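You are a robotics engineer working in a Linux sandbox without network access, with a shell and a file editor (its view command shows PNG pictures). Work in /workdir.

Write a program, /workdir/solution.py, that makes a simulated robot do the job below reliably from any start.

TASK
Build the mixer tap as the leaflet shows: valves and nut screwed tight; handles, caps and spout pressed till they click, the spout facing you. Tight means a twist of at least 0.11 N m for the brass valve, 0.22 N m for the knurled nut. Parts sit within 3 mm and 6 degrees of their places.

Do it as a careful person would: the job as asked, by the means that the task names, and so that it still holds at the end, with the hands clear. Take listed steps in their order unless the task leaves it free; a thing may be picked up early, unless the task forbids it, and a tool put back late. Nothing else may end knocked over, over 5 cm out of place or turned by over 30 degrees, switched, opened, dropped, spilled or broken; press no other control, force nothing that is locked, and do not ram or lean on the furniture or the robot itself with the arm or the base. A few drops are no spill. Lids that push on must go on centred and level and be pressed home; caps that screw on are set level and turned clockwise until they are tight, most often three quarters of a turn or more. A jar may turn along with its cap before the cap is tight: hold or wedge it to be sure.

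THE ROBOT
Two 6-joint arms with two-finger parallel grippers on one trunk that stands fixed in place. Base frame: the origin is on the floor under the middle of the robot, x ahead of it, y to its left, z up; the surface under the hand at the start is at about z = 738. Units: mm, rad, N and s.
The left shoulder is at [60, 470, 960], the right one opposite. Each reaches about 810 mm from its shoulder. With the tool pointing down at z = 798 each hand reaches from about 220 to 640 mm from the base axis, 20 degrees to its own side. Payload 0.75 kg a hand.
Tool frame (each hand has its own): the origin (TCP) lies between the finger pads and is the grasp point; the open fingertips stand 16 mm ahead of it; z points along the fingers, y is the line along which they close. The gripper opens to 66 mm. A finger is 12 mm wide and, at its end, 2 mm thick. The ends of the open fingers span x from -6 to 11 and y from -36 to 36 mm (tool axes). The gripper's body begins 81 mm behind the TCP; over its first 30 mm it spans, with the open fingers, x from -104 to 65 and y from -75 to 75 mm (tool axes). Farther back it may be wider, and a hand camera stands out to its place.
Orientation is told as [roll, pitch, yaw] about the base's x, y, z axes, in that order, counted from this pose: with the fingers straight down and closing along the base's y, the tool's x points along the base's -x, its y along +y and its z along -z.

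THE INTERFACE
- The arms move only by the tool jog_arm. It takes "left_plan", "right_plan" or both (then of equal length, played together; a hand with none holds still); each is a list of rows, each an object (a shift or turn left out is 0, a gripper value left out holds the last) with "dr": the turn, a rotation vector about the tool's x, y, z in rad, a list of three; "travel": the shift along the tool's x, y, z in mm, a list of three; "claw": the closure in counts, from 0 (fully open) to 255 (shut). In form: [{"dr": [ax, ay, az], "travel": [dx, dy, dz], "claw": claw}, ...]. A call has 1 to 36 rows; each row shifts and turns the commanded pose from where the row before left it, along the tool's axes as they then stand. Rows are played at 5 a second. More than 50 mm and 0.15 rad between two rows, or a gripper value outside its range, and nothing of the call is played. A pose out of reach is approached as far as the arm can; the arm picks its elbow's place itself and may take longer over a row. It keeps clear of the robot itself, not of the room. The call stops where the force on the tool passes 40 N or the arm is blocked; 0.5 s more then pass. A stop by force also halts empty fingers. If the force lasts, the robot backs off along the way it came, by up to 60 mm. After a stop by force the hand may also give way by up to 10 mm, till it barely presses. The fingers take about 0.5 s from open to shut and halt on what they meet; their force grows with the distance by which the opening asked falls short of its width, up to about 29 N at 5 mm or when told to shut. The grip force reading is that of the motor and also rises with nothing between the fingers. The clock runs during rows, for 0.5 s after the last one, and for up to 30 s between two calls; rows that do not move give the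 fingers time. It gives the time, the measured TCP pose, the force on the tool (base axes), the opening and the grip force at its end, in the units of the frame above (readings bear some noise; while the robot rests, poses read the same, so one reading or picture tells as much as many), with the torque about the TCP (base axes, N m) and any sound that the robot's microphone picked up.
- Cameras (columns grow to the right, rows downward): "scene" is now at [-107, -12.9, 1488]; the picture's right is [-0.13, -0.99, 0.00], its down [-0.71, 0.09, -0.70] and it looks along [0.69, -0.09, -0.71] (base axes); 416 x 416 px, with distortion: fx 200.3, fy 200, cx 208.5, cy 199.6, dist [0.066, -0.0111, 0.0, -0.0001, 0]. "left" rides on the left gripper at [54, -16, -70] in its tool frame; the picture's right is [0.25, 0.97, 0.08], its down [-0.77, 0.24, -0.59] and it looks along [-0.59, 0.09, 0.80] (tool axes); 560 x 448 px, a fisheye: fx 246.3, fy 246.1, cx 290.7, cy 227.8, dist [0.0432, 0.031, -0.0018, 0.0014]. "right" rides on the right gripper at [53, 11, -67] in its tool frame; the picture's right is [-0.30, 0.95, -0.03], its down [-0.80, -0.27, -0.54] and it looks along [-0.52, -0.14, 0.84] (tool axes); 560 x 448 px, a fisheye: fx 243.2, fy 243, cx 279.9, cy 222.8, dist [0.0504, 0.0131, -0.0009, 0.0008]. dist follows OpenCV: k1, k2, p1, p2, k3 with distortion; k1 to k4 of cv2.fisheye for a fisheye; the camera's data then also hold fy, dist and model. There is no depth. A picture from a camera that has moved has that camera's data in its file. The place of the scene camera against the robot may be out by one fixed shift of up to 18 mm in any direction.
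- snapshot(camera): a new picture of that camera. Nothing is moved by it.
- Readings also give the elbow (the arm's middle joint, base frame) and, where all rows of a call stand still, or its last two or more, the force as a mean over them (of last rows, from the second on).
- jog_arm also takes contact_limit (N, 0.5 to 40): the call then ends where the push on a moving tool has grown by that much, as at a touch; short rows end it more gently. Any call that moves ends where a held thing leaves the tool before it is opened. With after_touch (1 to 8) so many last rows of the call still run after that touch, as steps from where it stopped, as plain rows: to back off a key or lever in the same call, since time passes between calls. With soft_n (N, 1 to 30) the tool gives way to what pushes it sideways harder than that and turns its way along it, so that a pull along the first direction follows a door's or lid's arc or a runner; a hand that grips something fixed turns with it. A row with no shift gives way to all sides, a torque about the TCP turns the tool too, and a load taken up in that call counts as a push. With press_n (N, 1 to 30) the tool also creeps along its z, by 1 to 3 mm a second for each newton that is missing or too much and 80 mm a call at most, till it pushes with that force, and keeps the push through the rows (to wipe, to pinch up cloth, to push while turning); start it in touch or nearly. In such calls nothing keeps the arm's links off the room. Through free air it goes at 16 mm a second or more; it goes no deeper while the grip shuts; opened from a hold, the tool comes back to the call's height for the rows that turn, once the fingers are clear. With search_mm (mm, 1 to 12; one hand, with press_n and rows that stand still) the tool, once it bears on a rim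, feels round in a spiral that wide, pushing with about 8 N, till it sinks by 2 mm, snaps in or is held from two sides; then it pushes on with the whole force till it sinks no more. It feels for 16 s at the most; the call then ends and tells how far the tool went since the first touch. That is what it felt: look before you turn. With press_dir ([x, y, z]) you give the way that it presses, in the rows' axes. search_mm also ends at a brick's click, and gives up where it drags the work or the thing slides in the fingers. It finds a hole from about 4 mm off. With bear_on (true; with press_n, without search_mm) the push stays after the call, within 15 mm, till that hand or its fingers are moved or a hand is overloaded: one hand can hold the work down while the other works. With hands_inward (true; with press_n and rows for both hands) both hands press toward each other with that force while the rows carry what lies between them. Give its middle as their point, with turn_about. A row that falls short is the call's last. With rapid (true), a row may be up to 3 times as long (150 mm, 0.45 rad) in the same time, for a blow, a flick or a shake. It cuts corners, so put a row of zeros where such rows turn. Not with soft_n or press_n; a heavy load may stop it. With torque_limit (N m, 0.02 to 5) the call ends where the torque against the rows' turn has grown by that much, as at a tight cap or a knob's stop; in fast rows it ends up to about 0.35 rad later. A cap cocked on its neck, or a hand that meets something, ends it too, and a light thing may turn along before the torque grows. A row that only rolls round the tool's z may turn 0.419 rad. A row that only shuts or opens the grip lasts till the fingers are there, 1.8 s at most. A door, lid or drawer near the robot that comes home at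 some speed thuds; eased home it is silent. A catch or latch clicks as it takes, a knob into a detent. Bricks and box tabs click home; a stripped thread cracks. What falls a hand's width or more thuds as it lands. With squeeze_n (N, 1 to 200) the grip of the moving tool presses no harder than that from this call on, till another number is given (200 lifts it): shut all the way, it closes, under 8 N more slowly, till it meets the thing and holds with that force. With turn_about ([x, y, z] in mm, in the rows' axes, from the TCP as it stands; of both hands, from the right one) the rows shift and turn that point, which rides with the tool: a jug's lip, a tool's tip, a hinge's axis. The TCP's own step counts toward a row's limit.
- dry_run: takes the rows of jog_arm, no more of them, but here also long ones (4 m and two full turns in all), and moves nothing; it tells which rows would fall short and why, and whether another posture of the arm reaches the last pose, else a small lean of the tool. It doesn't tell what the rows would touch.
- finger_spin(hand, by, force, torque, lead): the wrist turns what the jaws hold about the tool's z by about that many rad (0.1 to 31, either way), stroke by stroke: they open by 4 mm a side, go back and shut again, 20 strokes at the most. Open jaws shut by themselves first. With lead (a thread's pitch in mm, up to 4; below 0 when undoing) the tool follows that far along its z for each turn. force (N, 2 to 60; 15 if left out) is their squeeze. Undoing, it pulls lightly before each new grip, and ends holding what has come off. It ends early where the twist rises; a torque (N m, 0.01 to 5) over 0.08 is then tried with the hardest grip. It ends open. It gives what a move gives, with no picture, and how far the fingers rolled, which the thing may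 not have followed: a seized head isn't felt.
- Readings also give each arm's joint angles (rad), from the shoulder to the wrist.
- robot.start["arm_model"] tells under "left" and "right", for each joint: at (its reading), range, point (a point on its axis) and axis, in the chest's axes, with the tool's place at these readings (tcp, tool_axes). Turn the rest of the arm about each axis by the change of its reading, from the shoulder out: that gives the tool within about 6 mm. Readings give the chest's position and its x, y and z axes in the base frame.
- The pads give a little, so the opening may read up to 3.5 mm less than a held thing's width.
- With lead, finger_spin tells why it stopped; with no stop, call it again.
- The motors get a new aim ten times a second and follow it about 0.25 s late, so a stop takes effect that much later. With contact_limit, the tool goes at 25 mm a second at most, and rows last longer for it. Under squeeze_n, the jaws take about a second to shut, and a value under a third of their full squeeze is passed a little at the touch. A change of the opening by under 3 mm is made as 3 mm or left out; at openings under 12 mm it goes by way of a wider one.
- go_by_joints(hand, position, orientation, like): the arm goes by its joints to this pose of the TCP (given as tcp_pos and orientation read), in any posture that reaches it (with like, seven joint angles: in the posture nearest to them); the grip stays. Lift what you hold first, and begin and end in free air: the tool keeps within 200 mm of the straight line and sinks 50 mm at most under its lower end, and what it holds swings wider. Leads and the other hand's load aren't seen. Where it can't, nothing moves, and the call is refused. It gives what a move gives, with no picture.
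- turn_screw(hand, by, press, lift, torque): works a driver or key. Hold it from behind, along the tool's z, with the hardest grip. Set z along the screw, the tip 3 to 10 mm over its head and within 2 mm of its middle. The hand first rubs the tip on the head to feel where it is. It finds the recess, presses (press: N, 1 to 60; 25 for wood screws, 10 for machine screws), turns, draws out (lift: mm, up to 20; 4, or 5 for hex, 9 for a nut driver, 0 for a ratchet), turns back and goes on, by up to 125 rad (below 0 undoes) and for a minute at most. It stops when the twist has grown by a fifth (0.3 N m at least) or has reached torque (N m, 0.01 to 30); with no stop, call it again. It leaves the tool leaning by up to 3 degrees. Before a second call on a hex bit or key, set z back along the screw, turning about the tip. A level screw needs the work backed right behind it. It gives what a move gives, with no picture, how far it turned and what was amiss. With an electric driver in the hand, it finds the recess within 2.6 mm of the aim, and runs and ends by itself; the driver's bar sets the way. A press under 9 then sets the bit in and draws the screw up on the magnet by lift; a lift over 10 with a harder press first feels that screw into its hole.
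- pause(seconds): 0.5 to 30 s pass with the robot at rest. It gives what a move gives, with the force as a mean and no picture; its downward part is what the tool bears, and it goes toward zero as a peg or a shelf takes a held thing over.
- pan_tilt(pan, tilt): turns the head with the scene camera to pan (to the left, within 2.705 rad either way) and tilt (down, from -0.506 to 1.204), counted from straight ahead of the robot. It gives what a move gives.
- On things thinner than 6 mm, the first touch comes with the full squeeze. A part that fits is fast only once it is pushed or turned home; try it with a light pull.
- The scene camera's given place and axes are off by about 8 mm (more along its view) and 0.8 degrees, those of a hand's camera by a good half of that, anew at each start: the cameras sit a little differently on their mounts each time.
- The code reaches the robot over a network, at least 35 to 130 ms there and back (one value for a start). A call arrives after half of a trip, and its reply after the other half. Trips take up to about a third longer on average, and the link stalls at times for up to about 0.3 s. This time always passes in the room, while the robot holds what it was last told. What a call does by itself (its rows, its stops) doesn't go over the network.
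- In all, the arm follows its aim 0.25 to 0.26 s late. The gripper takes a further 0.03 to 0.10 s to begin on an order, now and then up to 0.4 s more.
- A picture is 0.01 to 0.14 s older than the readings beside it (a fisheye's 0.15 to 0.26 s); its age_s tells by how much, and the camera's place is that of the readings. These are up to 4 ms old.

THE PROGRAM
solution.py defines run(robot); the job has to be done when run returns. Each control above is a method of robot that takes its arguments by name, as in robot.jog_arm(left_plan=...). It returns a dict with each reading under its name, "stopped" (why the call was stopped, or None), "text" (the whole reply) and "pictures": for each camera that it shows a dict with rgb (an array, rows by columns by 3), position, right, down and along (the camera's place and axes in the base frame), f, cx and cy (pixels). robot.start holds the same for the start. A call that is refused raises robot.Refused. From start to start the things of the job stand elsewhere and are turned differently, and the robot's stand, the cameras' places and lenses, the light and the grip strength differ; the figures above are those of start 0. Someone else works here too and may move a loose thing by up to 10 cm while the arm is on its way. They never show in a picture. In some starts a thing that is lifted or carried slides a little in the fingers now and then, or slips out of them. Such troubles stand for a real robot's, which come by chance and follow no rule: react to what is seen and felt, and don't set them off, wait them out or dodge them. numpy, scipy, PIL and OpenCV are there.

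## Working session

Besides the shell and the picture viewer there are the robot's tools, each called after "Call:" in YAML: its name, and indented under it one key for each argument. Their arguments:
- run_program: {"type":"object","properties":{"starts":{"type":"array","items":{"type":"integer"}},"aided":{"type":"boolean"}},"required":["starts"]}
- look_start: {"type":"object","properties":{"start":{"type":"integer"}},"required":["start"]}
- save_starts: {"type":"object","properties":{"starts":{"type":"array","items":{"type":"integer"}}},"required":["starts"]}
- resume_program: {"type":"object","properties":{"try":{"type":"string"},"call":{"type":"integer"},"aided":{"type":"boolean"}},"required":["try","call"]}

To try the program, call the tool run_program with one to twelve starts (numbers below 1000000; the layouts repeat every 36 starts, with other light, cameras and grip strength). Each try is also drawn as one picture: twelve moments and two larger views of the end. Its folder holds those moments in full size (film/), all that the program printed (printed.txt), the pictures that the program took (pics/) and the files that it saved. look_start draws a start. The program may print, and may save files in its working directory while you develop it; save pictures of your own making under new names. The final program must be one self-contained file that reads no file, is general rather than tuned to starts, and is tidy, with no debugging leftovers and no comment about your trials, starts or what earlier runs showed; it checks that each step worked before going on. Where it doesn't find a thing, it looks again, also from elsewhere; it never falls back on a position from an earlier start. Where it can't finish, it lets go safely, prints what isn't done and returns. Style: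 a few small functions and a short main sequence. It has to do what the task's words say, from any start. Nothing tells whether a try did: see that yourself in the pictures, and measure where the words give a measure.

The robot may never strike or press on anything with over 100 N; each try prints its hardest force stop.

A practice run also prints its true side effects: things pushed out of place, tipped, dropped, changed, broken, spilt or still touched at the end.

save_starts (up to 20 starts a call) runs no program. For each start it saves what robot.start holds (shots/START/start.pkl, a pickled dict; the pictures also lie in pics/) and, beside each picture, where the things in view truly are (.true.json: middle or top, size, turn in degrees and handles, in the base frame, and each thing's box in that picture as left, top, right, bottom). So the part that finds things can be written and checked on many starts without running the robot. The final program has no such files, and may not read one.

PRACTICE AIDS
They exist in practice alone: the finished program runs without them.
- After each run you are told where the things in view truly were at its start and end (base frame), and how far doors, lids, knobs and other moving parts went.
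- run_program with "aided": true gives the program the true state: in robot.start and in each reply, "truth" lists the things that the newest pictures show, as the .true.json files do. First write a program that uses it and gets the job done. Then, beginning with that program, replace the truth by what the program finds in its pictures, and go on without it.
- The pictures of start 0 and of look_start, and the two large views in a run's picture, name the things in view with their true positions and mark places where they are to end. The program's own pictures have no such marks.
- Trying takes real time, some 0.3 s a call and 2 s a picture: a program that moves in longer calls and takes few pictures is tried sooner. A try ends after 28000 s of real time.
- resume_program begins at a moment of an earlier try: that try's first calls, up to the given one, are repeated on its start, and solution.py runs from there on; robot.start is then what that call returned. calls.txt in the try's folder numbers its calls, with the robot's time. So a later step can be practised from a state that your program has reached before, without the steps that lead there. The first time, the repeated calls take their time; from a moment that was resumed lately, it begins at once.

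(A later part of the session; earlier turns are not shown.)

Call:
run_program:
  starts: [238,235,236,239,244,245,246,233]

```text
start 238: the program ran to its end; ended at 1836 s after 887 calls; force stops 0; side effects: none; picture: runs/063_start238/film.png
truly, at the start (base frame, mm): tap body middle [442.0, -102.0, 799.0], turned -175.0 degrees; trim ring middle [328.0, 82.0, 769.0], turned -95.0 degrees; valve cover middle [490.0, -462.0, 770.0], turned -23.0 degrees; trim ring middle [295.0, -294.0, 769.0], turned -95.0 degrees; valve cover middle [369.0, 268.0, 770.0], turned -169.0 degrees; nylon bush middle [546.0, 131.0, 770.0], turned -84.0 degrees; brass valve middle [285.0, 40.0, 767.0], turned 4.0 degrees; cross handle middle [462.0, 183.0, 769.0], turned 115.0 degrees; red cap middle [335.0, 162.0, 771.0], turned -95.0 degrees; brass valve middle [282.0, -49.0, 767.0], turned -10.0 degrees; cross handle middle [385.0, -209.0, 769.0], turned 161.0 degrees; blue cap middle [288.0, -373.0, 771.0], turned -95.0 degrees; knurled nut middle [412.0, 35.0, 768.0], turned 33.0 degrees; curved spout middle [345.0, -453.0, 850.0], turned -95.0 degrees; tap parts board middle [406.0, -114.0, 765.0], turned -95.0 degrees; tap leaflet middle [708.0, -92.0, 877.0], turned -92.0 degrees
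truly, at the end (base frame, mm): tap body middle [430.0, -151.0, 799.0], turned -98.0 degrees; trim ring middle [441.0, -73.0, 811.0], turned -112.0 degrees; valve cover middle [441.0, -72.0, 830.0], turned -11.0 degrees; trim ring middle [420.0, -230.0, 811.0], turned -96.0 degrees; valve cover middle [420.0, -230.0, 830.0], turned 84.0 degrees; cross handle middle [419.0, -230.0, 857.0], turned 81.0 degrees; red cap middle [441.0, -73.0, 872.0], turned -108.0 degrees; cross handle middle [441.0, -73.0, 857.0], turned 171.0 degrees; blue cap middle [419.0, -230.0, 872.0], turned -101.0 degrees; knurled nut middle [430.0, -151.0, 840.0], turned 146.0 degrees; curved spout middle [384.0, -145.0, 918.0], turned -98.0 degrees; blue tray middle [564.0, 631.0, 764.0], turned -98.0 degrees
Trouble: the bush does not come over its seat.

start 235: the program ran to its end; ended at 1690 s after 837 calls; force stops 0; side effects: none; picture: runs/063_start235/film.png
truly, at the start (base frame, mm): tap body middle [448.0, -83.0, 797.0], turned -109.0 degrees; trim ring middle [390.0, 126.0, 767.0], turned -95.0 degrees; valve cover middle [572.0, 76.0, 768.0], turned 17.0 degrees; trim ring middle [355.0, -250.0, 767.0], turned -95.0 degrees; valve cover middle [416.0, 299.0, 768.0], turned 0.0 degrees; nylon bush middle [501.0, 333.0, 757.0], turned 26.0 degrees; brass valve middle [363.0, -7.0, 765.0], turned -159.0 degrees; cross handle middle [621.0, 278.0, 767.0], turned -6.0 degrees; red cap middle [398.0, 205.0, 769.0], turned -95.0 degrees; brass valve middle [312.0, -186.0, 765.0], turned -14.0 degrees; cross handle middle [504.0, -331.0, 767.0], turned 36.0 degrees; blue cap middle [347.0, -329.0, 769.0], turned 157.0 degrees; knurled nut middle [552.0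, -168.0, 767.0], turned -23.0 degrees; curved spout middle [403.0, -410.0, 848.0], turned -95.0 degrees; tap parts board middle [467.0, -71.0, 763.0], turned -95.0 degrees
truly, at the end (base frame, mm): tap body middle [455.0, -90.0, 797.0], turned -90.0 degrees; trim ring middle [456.0, -10.0, 810.0], turned -118.0 degrees; valve cover middle [456.0, -10.0, 828.0], turned 18.0 degrees; trim ring middle [454.0, -170.0, 810.0], turned -76.0 degrees; valve cover middle [454.0, -170.0, 828.0], turned 134.0 degrees; cross handle middle [455.0, -169.0, 855.0], turned 179.0 degrees; red cap middle [455.0, -10.0, 870.0], turned -110.0 degrees; cross handle middle [455.0, -10.0, 855.0], turned 91.0 degrees; blue cap middle [455.0, -169.0, 870.0], turned 143.0 degrees; knurled nut middle [455.0, -90.0, 838.0], turned -104.0 degrees; curved spout middle [408.0, -90.0, 916.0], turned -90.0 degrees

start 236: the program ran to its end; ended at 1746 s after 839 calls; force stops 1, the hardest at 42 N; side effects: none; picture: runs/063_start236/film.png
truly, at the start (base frame, mm): tap body middle [440.0, -63.0, 794.0], turned -83.0 degrees; trim ring middle [331.0, 120.0, 765.0], turned -87.0 degrees; valve cover middle [528.0, 76.0, 766.0], turned 97.0 degrees; trim ring middle [353.0, -245.0, 765.0], turned -87.0 degrees; valve cover middle [397.0, -311.0, 766.0], turned 175.0 degrees; nylon bush middle [377.0, 168.0, 766.0], turned 138.0 degrees; brass valve middle [302.0, -3.0, 763.0], turned 16.0 degrees; cross handle middle [332.0, 275.0, 765.0], turned 163.0 degrees; red cap middle [326.0, 197.0, 767.0], turned -87.0 degrees; brass valve middle [294.0, -90.0, 763.0], turned -49.0 degrees; cross handle middle [550.0, -102.0, 765.0], turned -93.0 degrees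; blue cap middle [357.0, -322.0, 767.0], turned -87.0 degrees; knurled nut middle [485.0, 341.0, 759.0], turned 75.0 degrees; curved spout middle [423.0, -391.0, 843.0], turned -87.0 degrees; tap parts board middle [433.0, -57.0, 761.0], turned -87.0 degrees; tap leaflet middle [734.0, 75.0, 874.0], turned -93.0 degrees
truly, at the end (base frame, mm): tap body middle [437.0, -68.0, 794.0], turned -82.0 degrees; trim ring middle [426.0, 8.0, 806.0], turned -106.0 degrees; valve cover middle [426.0, 8.0, 824.0], turned 88.0 degrees; trim ring middle [449.0, -144.0, 806.0], turned -81.0 degrees; valve cover middle [448.0, -145.0, 824.0], turned 116.0 degrees; cross handle middle [426.0, 8.0, 850.0], turned 99.0 degrees; red cap middle [426.0, 8.0, 865.0], turned -147.0 degrees; cross handle middle [448.0, -144.0, 850.0], turned -83.0 degrees; blue cap middle [448.0, -144.0, 865.0], turned -172.0 degrees; knurled nut middle [437.0, -68.0, 834.0], turned 102.0 degrees; curved spout middle [392.0, -74.0, 909.0], turned -82.0 degrees; blue tray middle [485.0, 702.0, 760.0], turned -70.0 degrees

start 239: the program ran to its end; ended at 2035 s after 947 calls; force stops 2, the hardest at 47 N; side effects: none; picture: runs/063_start239/film.png
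truly, at the start (base frame, mm): tap body middle [402.0, -37.0, 790.0], turned -86.0 degrees; trim ring middle [298.0, 130.0, 761.0], turned -86.0 degrees; valve cover middle [522.0, -63.0, 762.0], turned 170.0 degrees; trim ring middle [326.0, -237.0, 761.0], turned -86.0 degrees; valve cover middle [313.0, -125.0, 762.0], turned 117.0 degrees; nylon bush middle [487.0, 227.0, 762.0], turned -33.0 degrees; brass valve middle [312.0, 42.0, 759.0], turned -167.0 degrees; cross handle middle [385.0, 366.0, 749.0], turned -40.0 degrees; red cap middle [293.0, 207.0, 763.0], turned -42.0 degrees; brass valve middle [510.0, -112.0, 759.0], turned 102.0 degrees; cross handle middle [540.0, -279.0, 761.0], turned 61.0 degrees; blue cap middle [331.0, -315.0, 763.0], turned 166.0 degrees; knurled nut middle [290.0, 335.0, 756.0], turned 112.0 degrees; curved spout middle [399.0, -383.0, 839.0], turned -86.0 degrees; tap parts board middle [404.0, -47.0, 757.0], turned -86.0 degrees
truly, at the end (base frame, mm): tap body middle [399.0, -51.0, 790.0], turned -85.0 degrees; trim ring middle [392.0, 26.0, 802.0], turned -80.0 degrees; valve cover middle [393.0, 27.0, 820.0], turned -160.0 degrees; trim ring middle [407.0, -128.0, 802.0], turned -67.0 degrees; valve cover middle [406.0, -129.0, 820.0], turned 122.0 degrees; cross handle middle [392.0, 26.0, 846.0], turned 4.0 degrees; red cap middle [392.0, 26.0, 861.0], turned 10.0 degrees; cross handle middle [406.0, -128.0, 846.0], turned 4.0 degrees; blue cap middle [406.0, -128.0, 861.0], turned 57.0 degrees; knurled nut middle [399.0, -51.0, 830.0], turned -20.0 degrees; curved spout middle [354.0, -55.0, 906.0], turned -85.0 degrees
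Trouble: the bush is not home.

start 244: the program ran to its end; ended at 1976 s after 943 calls; force stops 1, the hardest at 48 N; side effects: none; picture: runs/063_start244/film.png
truly, at the start (base frame, mm): tap body middle [427.0, -180.0, 782.0], turned 30.0 degrees; trim ring middle [307.0, 39.0, 753.0], turned -89.0 degrees; valve cover middle [510.0, -7.0, 755.0], turned 110.0 degrees; trim ring middle [313.0, -321.0, 753.0], turned -89.0 degrees; valve cover middle [473.0, -283.0, 755.0], turned -37.0 degrees; nylon bush middle [465.0, 311.0, 743.0], turned 36.0 degrees; brass valve middle [351.0, 76.0, 752.0], turned -35.0 degrees; cross handle middle [458.0, 151.0, 753.0], turned 44.0 degrees; red cap middle [306.0, 115.0, 756.0], turned -71.0 degrees; brass valve middle [503.0, -478.0, 752.0], turned 27.0 degrees; cross handle middle [534.0, -390.0, 753.0], turned 80.0 degrees; blue cap middle [314.0, -396.0, 756.0], turned -89.0 degrees; knurled nut middle [396.0, 215.0, 753.0], turned 1.0 degrees; curved spout middle [376.0, -467.0, 830.0], turned -89.0 degrees; tap parts board middle [400.0, -140.0, 750.0], turned -89.0 degrees; tap leaflet middle [726.0, -239.0, 863.0], turned -93.0 degrees
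truly, at the end (base frame, mm): tap body middle [396.0, -127.0, 782.0], turned -90.0 degrees; trim ring middle [396.0, -52.0, 794.0], turned -74.0 degrees; valve cover middle [397.0, -52.0, 812.0], turned 76.0 degrees; trim ring middle [397.0, -202.0, 794.0], turned -88.0 degrees; valve cover middle [397.0, -203.0, 812.0], turned -30.0 degrees; cross handle middle [396.0, -52.0, 837.0], turned 2.0 degrees; red cap middle [396.0, -52.0, 852.0], turned -86.0 degrees; cross handle middle [396.0, -203.0, 837.0], turned 90.0 degrees; blue cap middle [396.0, -203.0, 852.0], turned -123.0 degrees; knurled nut middle [396.0, -127.0, 821.0], turned 176.0 degrees; curved spout middle [352.0, -128.0, 895.0], turned -90.0 degrees; blue tray middle [512.0, 642.0, 749.0], turned -133.0 degrees
Trouble: the arm was stopped (stopped in row 6 (left hand): the held thing left the tool; the commanded pose is now the measured one).

start 245: the program ran to its end; ended at 2153 s after 1055 calls; force stops 1, the hardest at 54 N; side effects: none; picture: runs/063_start245/film.png
truly, at the start (base frame, mm): tap body middle [401.0, -27.0, 788.0], turned -101.0 degrees; trim ring middle [399.0, 159.0, 759.0], turned -92.0 degrees; valve cover middle [601.0, 5.0, 761.0], turned -154.0 degrees; trim ring middle [386.0, -206.0, 759.0], turned -92.0 degrees; valve cover middle [545.0, -275.0, 761.0], turned 0.0 degrees; nylon bush middle [424.0, 266.0, 761.0], turned 70.0 degrees; brass valve middle [501.0, 191.0, 758.0], turned 20.0 degrees; cross handle middle [565.0, 253.0, 759.0], turned -101.0 degrees; red cap middle [402.0, 236.0, 762.0], turned -132.0 degrees; brass valve middle [342.0, -342.0, 758.0], turned -54.0 degrees; cross handle middle [609.0, -143.0, 759.0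], turned -53.0 degrees; blue cap middle [383.0, -283.0, 762.0], turned -92.0 degrees; knurled nut middle [531.0, 339.0, 759.0], turned -96.0 degrees; curved spout middle [442.0, -357.0, 837.0], turned -92.0 degrees; tap parts board middle [484.0, -27.0, 756.0], turned -92.0 degrees
truly, at the end (base frame, mm): tap body middle [411.0, -37.0, 788.0], turned -90.0 degrees; trim ring middle [411.0, 40.0, 801.0], turned -98.0 degrees; valve cover middle [411.0, 41.0, 819.0], turned -130.0 degrees; trim ring middle [412.0, -113.0, 801.0], turned -75.0 degrees; valve cover middle [411.0, -114.0, 819.0], turned 40.0 degrees; cross handle middle [411.0, -113.0, 844.0], turned -2.0 degrees; red cap middle [411.0, 40.0, 859.0], turned -88.0 degrees; cross handle middle [411.0, 40.0, 844.0], turned 0.0 degrees; blue cap middle [411.0, -113.0, 859.0], turned -56.0 degrees; knurled nut middle [411.0, -37.0, 828.0], turned -174.0 degrees; curved spout middle [366.0, -37.0, 903.0], turned -90.0 degrees
Trouble: the valve is not where it was.
Trouble: the arm was stopped (stopped in row 6 (left hand): the held thing left the tool; the commanded pose is now the measured one).
Trouble: the valve is not where it was.
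Trouble: the arm was stopped (stopped in row 10 (left hand): the held thing left the tool; the commanded pose is now the measured one).

start 246: the program ran to its end; ended at 1569 s after 794 calls; force stops 0; side effects: none; picture: runs/063_start246/film.png
truly, at the start (base frame, mm): tap body middle [547.0, -82.0, 789.0], turned -169.0 degrees; trim ring middle [444.0, 92.0, 761.0], turned -97.0 degrees; valve cover middle [567.0, 107.0, 762.0], turned 85.0 degrees; trim ring middle [402.0, -261.0, 761.0], turned -97.0 degrees; valve cover middle [495.0, 247.0, 762.0], turned -109.0 degrees; nylon bush middle [618.0, 223.0, 762.0], turned -116.0 degrees; brass valve middle [499.0, -210.0, 759.0], turned -92.0 degrees; cross handle middle [558.0, 190.0, 761.0], turned -70.0 degrees; red cap middle [452.0, 167.0, 763.0], turned -97.0 degrees; brass valve middle [423.0, 13.0, 759.0], turned 134.0 degrees; cross handle middle [618.0, -374.0, 761.0], turned 92.0 degrees; blue cap middle [394.0, -335.0, 763.0], turned -97.0 degrees; knurled nut middle [381.0, -156.0, 760.0], turned 55.0 degrees; curved spout middle [445.0, -412.0, 837.0], turned -97.0 degrees; tap parts board middle [511.0, -95.0, 757.0], turned -97.0 degrees
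truly, at the end (base frame, mm): tap body middle [547.0, -99.0, 789.0], turned -90.0 degrees; trim ring middle [548.0, -24.0, 801.0], turned -133.0 degrees; valve cover middle [549.0, -24.0, 818.0], turned 75.0 degrees; trim ring middle [546.0, -174.0, 801.0], turned -88.0 degrees; valve cover middle [548.0, -174.0, 818.0], turned -180.0 degrees; cross handle middle [548.0, -25.0, 844.0], turned -91.0 degrees; red cap middle [548.0, -25.0, 858.0], turned -122.0 degrees; cross handle middle [547.0, -174.0, 844.0], turned 179.0 degrees; blue cap middle [547.0, -174.0, 858.0], turned -152.0 degrees; knurled nut middle [547.0, -99.0, 828.0], turned 151.0 degrees; curved spout middle [503.0, -100.0, 901.0], turned -90.0 degrees

start 233: the program ran to its end; ended at 2033 s after 972 calls; force stops 1, the hardest at 40 N; side effects: none; picture: runs/063_start233/film.png
truly, at the start (base frame, mm): tap body middle [530.0, 45.0, 800.0], turned 63.0 degrees; trim ring middle [393.0, 232.0, 772.0], turned -93.0 degrees; valve cover middle [331.0, 254.0, 769.0], turned -97.0 degrees; trim ring middle [372.0, -122.0, 772.0], turned -93.0 degrees; valve cover middle [401.0, -223.0, 773.0], turned -94.0 degrees; nylon bush middle [444.0, 275.0, 773.0], turned 168.0 degrees; brass valve middle [533.0, 210.0, 771.0], turned 137.0 degrees; cross handle middle [507.0, 474.0, 761.0], turned 54.0 degrees; red cap middle [397.0, 306.0, 774.0], turned 49.0 degrees; brass valve middle [528.0, -208.0, 771.0], turned 73.0 degrees; cross handle middle [367.0, 18.0, 772.0], turned 89.0 degrees; blue cap middle [367.0, -196.0, 774.0], turned -93.0 degrees; knurled nut middle [576.0, 299.0, 772.0], turned 123.0 degrees; curved spout middle [423.0, -270.0, 848.0], turned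 -93.0 degrees; tap parts board middle [471.0, 50.0, 769.0], turned -93.0 degrees
truly, at the end (base frame, mm): tap body middle [496.0, 35.0, 800.0], turned -90.0 degrees; trim ring middle [496.0, 109.0, 812.0], turned -108.0 degrees; valve cover middle [496.0, 109.0, 829.0], turned -93.0 degrees; trim ring middle [497.0, -40.0, 812.0], turned -74.0 degrees; valve cover middle [497.0, -41.0, 829.0], turned -49.0 degrees; cross handle middle [497.0, -40.0, 854.0], turned 2.0 degrees; red cap middle [496.0, 109.0, 869.0], turned 22.0 degrees; cross handle middle [496.0, 109.0, 854.0], turned 90.0 degrees; blue cap middle [497.0, -40.0, 869.0], turned -72.0 degrees; knurled nut middle [496.0, 35.0, 839.0], turned -109.0 degrees; curved spout middle [452.0, 34.0, 912.0], turned -89.0 degrees
Trouble: the arm was stopped (stopped in row 8 (left hand): the held thing left the tool; the commanded pose is now the measured one).
```

```bash
cd /workdir; md5sum solution.py tmp/solution_059.py; ls -d runs/*_start{229,231,237,241,242,243,247,249} 2>/dev/null
```

```text
c02b4507715febcfcc1b3d949e79ae61  solution.py
c02b4507715febcfcc1b3d949e79ae61  tmp/solution_059.py
```

Call:
run_program:
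  starts: [229,231,237,241,242,243,247,249]

```text
start 229: the program ran to its end; ended at 1656 s after 777 calls; force stops 1, the hardest at 52 N; side effects: none; picture: runs/064_start229/film.png
truly, at the start (base frame, mm): tap body middle [381.0, 150.0, 786.0], turned -88.0 degrees; trim ring middle [296.0, 343.0, 758.0], turned -92.0 degrees; valve cover middle [267.0, 204.0, 759.0], turned -155.0 degrees; trim ring middle [286.0, -11.0, 758.0], turned -92.0 degrees; valve cover middle [461.0, -173.0, 759.0], turned 163.0 degrees; nylon bush middle [336.0, 582.0, 748.0], turned 103.0 degrees; brass valve middle [274.0, 46.0, 756.0], turned 125.0 degrees; cross handle middle [448.0, 410.0, 758.0], turned 41.0 degrees; red cap middle [298.0, 418.0, 760.0], turned -92.0 degrees; brass valve middle [494.0, 132.0, 756.0], turned 179.0 degrees; cross handle middle [463.0, 500.0, 758.0], turned -39.0 degrees; blue cap middle [284.0, -86.0, 760.0], turned -92.0 degrees; knurled nut middle [467.0, -53.0, 758.0], turned 153.0 degrees; curved spout middle [342.0, -158.0, 834.0], turned -91.0 degrees; tap parts board middle [380.0, 164.0, 754.0], turned -92.0 degrees; tap leaflet middle [722.0, 252.0, 868.0], turned -99.0 degrees
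truly, at the end (base frame, mm): tap body middle [383.0, 145.0, 786.0], turned -88.0 degrees; trim ring middle [381.0, 219.0, 798.0], turned -88.0 degrees; valve cover middle [380.0, 219.0, 815.0], turned -130.0 degrees; trim ring middle [386.0, 71.0, 798.0], turned -95.0 degrees; valve cover middle [385.0, 70.0, 815.0], turned 138.0 degrees; cross handle middle [380.0, 219.0, 840.0], turned 4.0 degrees; red cap middle [380.0, 219.0, 855.0], turned -106.0 degrees; cross handle middle [386.0, 70.0, 840.0], turned 3.0 degrees; blue cap middle [386.0, 70.0, 855.0], turned 155.0 degrees; knurled nut middle [383.0, 145.0, 825.0], turned -58.0 degrees; curved spout middle [339.0, 143.0, 898.0], turned -87.0 degrees; tap parts board middle [381.0, 159.0, 754.0], turned -91.0 degrees
Trouble: the valve is not where it was.

start 231: the program ran to its end; ended at 1621 s after 782 calls; force stops 0; side effects: none; picture: runs/064_start231/film.png
truly, at the start (base frame, mm): tap body middle [439.0, 186.0, 792.0], turned -94.0 degrees; trim ring middle [355.0, 357.0, 763.0], turned 16.0 degrees; valve cover middle [336.0, 510.0, 764.0], turned 10.0 degrees; trim ring middle [321.0, -15.0, 763.0], turned -96.0 degrees; valve cover middle [548.0, 22.0, 764.0], turned -36.0 degrees; nylon bush middle [426.0, 396.0, 764.0], turned 24.0 degrees; brass valve middle [318.0, 254.0, 761.0], turned -9.0 degrees; cross handle middle [433.0, 566.0, 751.0], turned 80.0 degrees; red cap middle [364.0, 427.0, 765.0], turned 75.0 degrees; brass valve middle [477.0, -185.0, 761.0], turned -104.0 degrees; cross handle middle [332.0, 117.0, 763.0], turned -103.0 degrees; blue cap middle [313.0, -91.0, 765.0], turned -96.0 degrees; knurled nut middle [568.0, 150.0, 762.0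], turned -50.0 degrees; curved spout middle [367.0, -169.0, 841.0], turned -96.0 degrees; tap parts board middle [430.0, 159.0, 759.0], turned -96.0 degrees
truly, at the end (base frame, mm): tap body middle [439.0, 179.0, 792.0], turned -94.0 degrees; trim ring middle [445.0, 256.0, 804.0], turned 11.0 degrees; valve cover middle [445.0, 256.0, 822.0], turned -32.0 degrees; valve cover middle [434.0, 102.0, 822.0], turned -65.0 degrees; cross handle middle [434.0, 102.0, 848.0], turned -3.0 degrees; cross handle middle [444.0, 256.0, 848.0], turned -92.0 degrees; knurled nut middle [439.0, 179.0, 832.0], turned -108.0 degrees; curved spout middle [394.0, 183.0, 907.0], turned -95.0 degrees; tap parts board middle [430.0, 152.0, 759.0], turned -96.0 degrees
Trouble: the arm was stopped (stopped in row 9 (right hand): the held thing left the tool; the commanded pose is now the measured one).

start 237: the program ran to its end; ended at 1703 s after 804 calls; force stops 1, the hardest at 41 N; side effects: none; picture: runs/064_start237/film.png
truly, at the start (base frame, mm): tap body middle [508.0, 55.0, 791.0], turned -4.0 degrees; trim ring middle [447.0, 216.0, 761.0], turned -52.0 degrees; valve cover middle [635.0, 179.0, 763.0], turned 95.0 degrees; trim ring middle [436.0, -159.0, 761.0], turned -91.0 degrees; valve cover middle [432.0, -63.0, 763.0], turned 139.0 degrees; nylon bush middle [473.0, 401.0, 763.0], turned 141.0 degrees; brass valve middle [576.0, 234.0, 760.0], turned -35.0 degrees; cross handle middle [628.0, 383.0, 761.0], turned 78.0 degrees; red cap middle [441.0, 296.0, 764.0], turned 8.0 degrees; brass valve middle [514.0, -231.0, 760.0], turned 152.0 degrees; cross handle middle [646.0, -266.0, 761.0], turned -69.0 degrees; blue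 cap middle [435.0, -238.0, 764.0], turned -91.0 degrees; knurled nut middle [527.0, 393.0, 761.0], turned -37.0 degrees; curved spout middle [498.0, -313.0, 842.0], turned -91.0 degrees; tap parts board middle [532.0, 28.0, 758.0], turned -91.0 degrees
truly, at the end (base frame, mm): tap body middle [519.0, 32.0, 791.0], turned -89.0 degrees; trim ring middle [518.0, 111.0, 804.0], turned -56.0 degrees; valve cover middle [518.0, 111.0, 822.0], turned 75.0 degrees; trim ring middle [520.0, -47.0, 804.0], turned -84.0 degrees; valve cover middle [520.0, -47.0, 822.0], turned 140.0 degrees; cross handle middle [518.0, 111.0, 849.0], turned 1.0 degrees; cross handle middle [519.0, -47.0, 849.0], turned 0.0 degrees; knurled nut middle [519.0, 32.0, 832.0], turned -4.0 degrees; curved spout middle [472.0, 32.0, 910.0], turned -89.0 degrees

start 241: the program ran to its end; ended at 1852 s after 901 calls; force stops 2, the hardest at 40 N; side effects: none; picture: runs/064_start241/film.png
truly, at the start (base frame, mm): tap body middle [393.0, -7.0, 786.0], turned -83.0 degrees; trim ring middle [349.0, 163.0, 756.0], turned 130.0 degrees; valve cover middle [535.0, 326.0, 757.0], turned -127.0 degrees; trim ring middle [320.0, -210.0, 756.0], turned -93.0 degrees; valve cover middle [476.0, -188.0, 757.0], turned 169.0 degrees; nylon bush middle [476.0, 394.0, 746.0], turned 31.0 degrees; brass valve middle [300.0, 162.0, 754.0], turned 160.0 degrees; cross handle middle [482.0, 226.0, 756.0], turned 163.0 degrees; red cap middle [348.0, 245.0, 758.0], turned -93.0 degrees; brass valve middle [555.0, -196.0, 755.0], turned -78.0 degrees; cross handle middle [540.0, -289.0, 756.0], turned -142.0 degrees; blue cap middle [316.0, -289.0, 758.0], turned -93.0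 degrees; knurled nut middle [508.0, 32.0, 756.0], turned -36.0 degrees; curved spout middle [375.0, -367.0, 837.0], turned -93.0 degrees; tap parts board middle [426.0, -27.0, 753.0], turned -93.0 degrees
truly, at the end (base frame, mm): tap body middle [392.0, -13.0, 786.0], turned -82.0 degrees; trim ring middle [382.0, 65.0, 799.0], turned 112.0 degrees; valve cover middle [382.0, 65.0, 817.0], turned -160.0 degrees; trim ring middle [403.0, -91.0, 799.0], turned -95.0 degrees; valve cover middle [403.0, -92.0, 817.0], turned 179.0 degrees; cross handle middle [381.0, 65.0, 844.0], turned -170.0 degrees; red cap middle [381.0, 65.0, 859.0], turned -108.0 degrees; cross handle middle [403.0, -92.0, 844.0], turned -174.0 degrees; blue cap middle [403.0, -92.0, 859.0], turned 90.0 degrees; knurled nut middle [392.0, -13.0, 827.0], turned 23.0 degrees; curved spout middle [346.0, -19.0, 905.0], turned -83.0 degrees
Trouble: the bush is not home.

start 242: the program ran to its end; ended at 1797 s after 884 calls; force stops 1, the hardest at 43 N; side effects: none; picture: runs/064_start242/film.png
truly, at the start (base frame, mm): tap body middle [446.0, -45.0, 799.0], turned -98.0 degrees; trim ring middle [355.0, 148.0, 771.0], turned -86.0 degrees; valve cover middle [553.0, 230.0, 773.0], turned -158.0 degrees; trim ring middle [333.0, -216.0, 771.0], turned -93.0 degrees; valve cover middle [542.0, -32.0, 773.0], turned 112.0 degrees; nylon bush middle [488.0, 317.0, 773.0], turned 109.0 degrees; brass valve middle [478.0, 113.0, 770.0], turned -77.0 degrees; cross handle middle [413.0, 363.0, 760.0], turned 61.0 degrees; red cap middle [355.0, 217.0, 773.0], turned -93.0 degrees; brass valve middle [319.0, -51.0, 770.0], turned 173.0 degrees; cross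 handle middle [458.0, -284.0, 771.0], turned 70.0 degrees; blue cap middle [329.0, -292.0, 773.0], turned -93.0 degrees; knurled nut middle [508.0, 176.0, 771.0], turned -41.0 degrees; curved spout middle [386.0, -366.0, 848.0], turned -93.0 degrees; tap parts board middle [432.0, -42.0, 768.0], turned -93.0 degrees; tap leaflet middle [735.0, -67.0, 881.0], turned -102.0 degrees
truly, at the end (base frame, mm): tap body middle [451.0, -63.0, 799.0], turned -91.0 degrees; trim ring middle [452.0, 12.0, 812.0], turned -107.0 degrees; valve cover middle [450.0, -139.0, 829.0], turned 135.0 degrees; trim ring middle [450.0, -139.0, 812.0], turned -78.0 degrees; valve cover middle [452.0, 13.0, 829.0], turned 126.0 degrees; cross handle middle [452.0, 12.0, 855.0], turned -3.0 degrees; red cap middle [452.0, 12.0, 869.0], turned -111.0 degrees; cross handle middle [449.0, -139.0, 855.0], turned 87.0 degrees; knurled nut middle [451.0, -63.0, 839.0], turned 137.0 degrees; curved spout middle [406.0, -63.0, 913.0], turned -91.0 degrees
Trouble: the arm was stopped (stopped in row 9 (right hand): the held thing left the tool; the commanded pose is now the measured one).

start 243: the program ran to its end; ended at 1648 s after 825 calls; force stops 1, the hardest at 40 N; side effects: none; picture: runs/064_start243/film.png
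truly, at the start (base frame, mm): tap body middle [456.0, -66.0, 784.0], turned -106.0 degrees; trim ring middle [345.0, 98.0, 755.0], turned -87.0 degrees; valve cover middle [475.0, 116.0, 757.0], turned -78.0 degrees; trim ring middle [365.0, -261.0, 755.0], turned -87.0 degrees; valve cover middle [343.0, -24.0, 757.0], turned -52.0 degrees; nylon bush middle [307.0, 272.0, 757.0], turned 70.0 degrees; brass valve middle [573.0, 16.0, 754.0], turned 7.0 degrees; cross handle middle [393.0, 312.0, 745.0], turned 129.0 degrees; red cap middle [341.0, 173.0, 758.0], turned -87.0 degrees; brass valve middle [582.0, -95.0, 754.0], turned -149.0 degrees; cross handle middle [536.0, -292.0, 755.0], turned -170.0 degrees; blue cap middle [369.0, -336.0, 758.0], turned -87.0 degrees; knurled nut middle [478.0, 340.0, 744.0], turned -139.0 degrees; curved spout middle [433.0, -404.0, 832.0], turned -87.0 degrees; tap parts board middle [444.0, -76.0, 752.0], turned -87.0 degrees
truly, at the end (base frame, mm): tap body middle [470.0, -76.0, 784.0], turned -89.0 degrees; trim ring middle [469.0, 0.0, 796.0], turned -98.0 degrees; valve cover middle [472.0, -151.0, 813.0], turned -104.0 degrees; trim ring middle [471.0, -151.0, 796.0], turned -72.0 degrees; valve cover middle [469.0, 0.0, 813.0], turned -57.0 degrees; cross handle middle [469.0, 0.0, 840.0], turned 91.0 degrees; red cap middle [469.0, 0.0, 855.0], turned -106.0 degrees; cross handle middle [471.0, -151.0, 839.0], turned -89.0 degrees; blue cap middle [471.0, -151.0, 854.0], turned -131.0 degrees; knurled nut middle [470.0, -76.0, 823.0], turned 41.0 degrees; curved spout middle [426.0, -76.0, 897.0], turned -89.0 degrees; blue tray middle [464.0, 685.0, 752.0], turned -90.0 degrees

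start 247: the program ran to its end; ended at 1838 s after 870 calls; force stops 2, the hardest at 40 N; side effects: none; picture: runs/064_start247/film.png
truly, at the start (base frame, mm): tap body middle [469.0, -109.0, 794.0], turned 166.0 degrees; trim ring middle [401.0, 73.0, 767.0], turned -92.0 degrees; valve cover middle [589.0, 20.0, 768.0], turned 157.0 degrees; trim ring middle [386.0, -278.0, 767.0], turned -92.0 degrees; valve cover middle [591.0, -247.0, 768.0], turned -1.0 degrees; nylon bush middle [405.0, 203.0, 768.0], turned 158.0 degrees; brass valve middle [367.0, 17.0, 765.0], turned 46.0 degrees; cross handle middle [587.0, 182.0, 767.0], turned -54.0 degrees; red cap middle [404.0, 147.0, 769.0], turned -92.0 degrees; brass valve middle [467.0, -375.0, 765.0], turned -43.0 degrees; cross handle middle [593.0, -431.0, 767.0], turned 161.0 degrees; blue cap middle [383.0, -352.0, 769.0], turned -92.0 degrees; knurled nut middle [538.0, 311.0, 755.0], turned -145.0 degrees; curved spout middle [440.0, -424.0, 842.0], turned -92.0 degrees; tap parts board middle [481.0, -106.0, 763.0], turned -92.0 degrees
truly, at the end (base frame, mm): tap body middle [474.0, -107.0, 794.0], turned -90.0 degrees; trim ring middle [474.0, -34.0, 806.0], turned -92.0 degrees; valve cover middle [474.0, -33.0, 823.0], turned 145.0 degrees; trim ring middle [474.0, -181.0, 806.0], turned -102.0 degrees; valve cover middle [474.0, -182.0, 823.0], turned 8.0 degrees; cross handle middle [474.0, -33.0, 848.0], turned -91.0 degrees; red cap middle [474.0, -33.0, 863.0], turned -59.0 degrees; cross handle middle [474.0, -181.0, 848.0], turned -180.0 degrees; blue cap middle [474.0, -181.0, 863.0], turned -106.0 degrees; knurled nut middle [474.0, -107.0, 833.0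], turned -72.0 degrees; curved spout middle [430.0, -107.0, 905.0], turned -90.0 degrees

start 249: the program ran to its end; ended at 1856 s after 898 calls; force stops 1, the hardest at 46 N; side effects: none; picture: runs/064_start249/film.png
truly, at the start (base frame, mm): tap body middle [513.0, 75.0, 785.0], turned 5.0 degrees; trim ring middle [361.0, 288.0, 755.0], turned -85.0 degrees; valve cover middle [557.0, 182.0, 757.0], turned 157.0 degrees; trim ring middle [396.0, -83.0, 755.0], turned -85.0 degrees; valve cover middle [385.0, 414.0, 757.0], turned -52.0 degrees; nylon bush middle [481.0, 366.0, 757.0], turned -4.0 degrees; brass valve middle [592.0, 230.0, 754.0], turned 44.0 degrees; cross handle middle [485.0, 480.0, 755.0], turned -142.0 degrees; red cap middle [353.0, 366.0, 758.0], turned -85.0 degrees; brass valve middle [448.0, -160.0, 754.0], turned -30.0 degrees; cross handle middle [634.0, -221.0, 755.0], turned 126.0 degrees; blue cap middle [404.0, -161.0, 758.0], turned -85.0 degrees; knurled nut middle [349.0, -35.0, 755.0], turned -81.0 degrees; curved spout middle [474.0, -228.0, 835.0], turned -84.0 degrees; tap parts board middle [471.0, 111.0, 752.0], turned -85.0 degrees
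truly, at the end (base frame, mm): tap body middle [468.0, 107.0, 785.0], turned -89.0 degrees; trim ring middle [467.0, 185.0, 798.0], turned -75.0 degrees; valve cover middle [467.0, 185.0, 816.0], turned 160.0 degrees; trim ring middle [469.0, 27.0, 798.0], turned -61.0 degrees; valve cover middle [469.0, 28.0, 816.0], turned -86.0 degrees; cross handle middle [467.0, 185.0, 842.0], turned -179.0 degrees; cross handle middle [469.0, 28.0, 842.0], turned 93.0 degrees; knurled nut middle [468.0, 107.0, 826.0], turned -178.0 degrees; curved spout middle [422.0, 106.0, 902.0], turned -89.0 degrees
```

```bash
cd /workdir; ls runs/064_start231; for s in 231 237 242 249; do echo $s $(ls runs/064_start$s/pics/*.png | sed 's/.*\///' | sort -n | tail -14 | tr '\n' ' '); done; ls runs/064_start231/film
```

```text
calls.txt
film
film.png
pics
printed.txt
solution.py
231 770_left.png 771_right.png 775_right.png 777_right.png 787_left.png 788_right.png 790_left.png 791_right.png 800_left.png 801_right.png 815_left.png 821_right.png 837_left.png 838_right.png
237 793_left.png 794_right.png 799_right.png 801_right.png 810_left.png 811_right.png 813_left.png 814_right.png 824_left.png 825_right.png 837_left.png 843_right.png 859_left.png 860_right.png
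242 878_right.png 880_right.png 884_right.png 886_right.png 896_left.png 897_right.png 899_left.png 900_right.png 910_left.png 911_right.png 920_left.png 925_right.png 942_left.png 943_right.png
249 880_left.png 881_right.png 885_right.png 890_right.png 904_left.png 905_right.png 907_left.png 908_right.png 918_left.png 919_right.png 932_left.png 937_right.png 954_left.png 955_right.png
00_0s.png
01_33s.png
02_87s.png
03_164s.png
04_267s.png
05_377s.png
06_580s.png
07_802s.png
08_988s.png
09_1157s.png
10_1425s.png
11_1621s.png
```

```bash
cd /workdir; python - <<'EOF'
import cv2,numpy as np
ims=[]
for s,n in ((231,800),(237,824),(242,910),(249,918)):
    im=cv2.imread(f'runs/064_start{s}/pics/{n}_left.png')[0:220,170:470]
    im=cv2.resize((255*(im/255.)**0.65).astype('u1'),None,fx=2.6,fy=2.6,interpolation=cv2.INTER_CUBIC);cv2.putText(im,str(s),(5,30),0,1,(0,255,255),2);ims.append(im)
cv2.imwrite('tmp/ends.png',np.vstack([np.hstack(ims[:2]),np.hstack(ims[2:])]))
EOF
md5sum solution.py runs/064_start231/solution.py; grep -nE "#" solution.py | grep -v -- "-----" | cut -c1-150; grep -nE "print\(|pickle|truth|\bos\.|sys\." solution.py
```

```text
c02b4507715febcfcc1b3d949e79ae61  solution.py
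c02b4507715febcfcc1b3d949e79ae61  runs/064_start231/solution.py
249:# One finger in the tool frame, with y counted from its pad: two solids and its sharpest edges.
819:        # Till it has been looked for, the spout counts as standing in its holder, to keep the arms off it.
951:# The leaflet's order: each part's kind, its colour and its place along the body.
2014:        print(f"Trouble: {trouble}.")
2048:            print("Not done: the body does not face the robot.")
2052:            print("Not done: a hand still holds a part.")
2054:            print("Not done: the board is not back in its place.")
2057:        print("Not mounted:", ", ".join(name for name, _, _ in left))
```

View /workdir/tmp/ends.png

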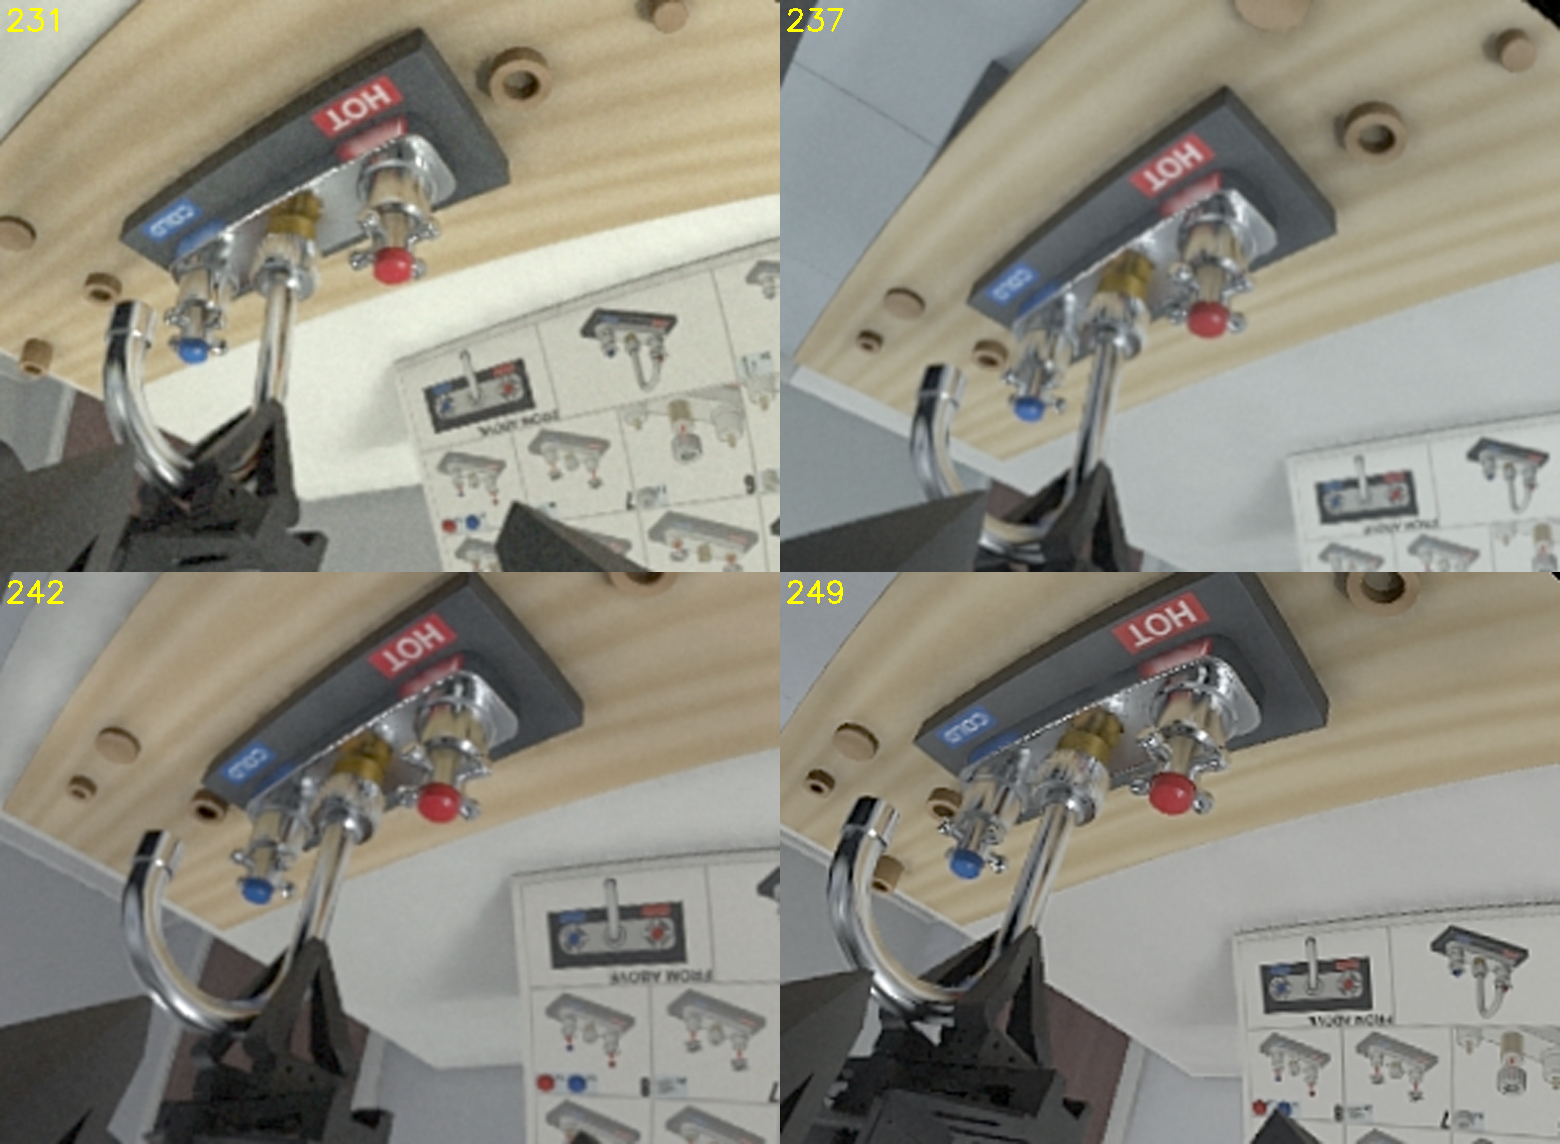

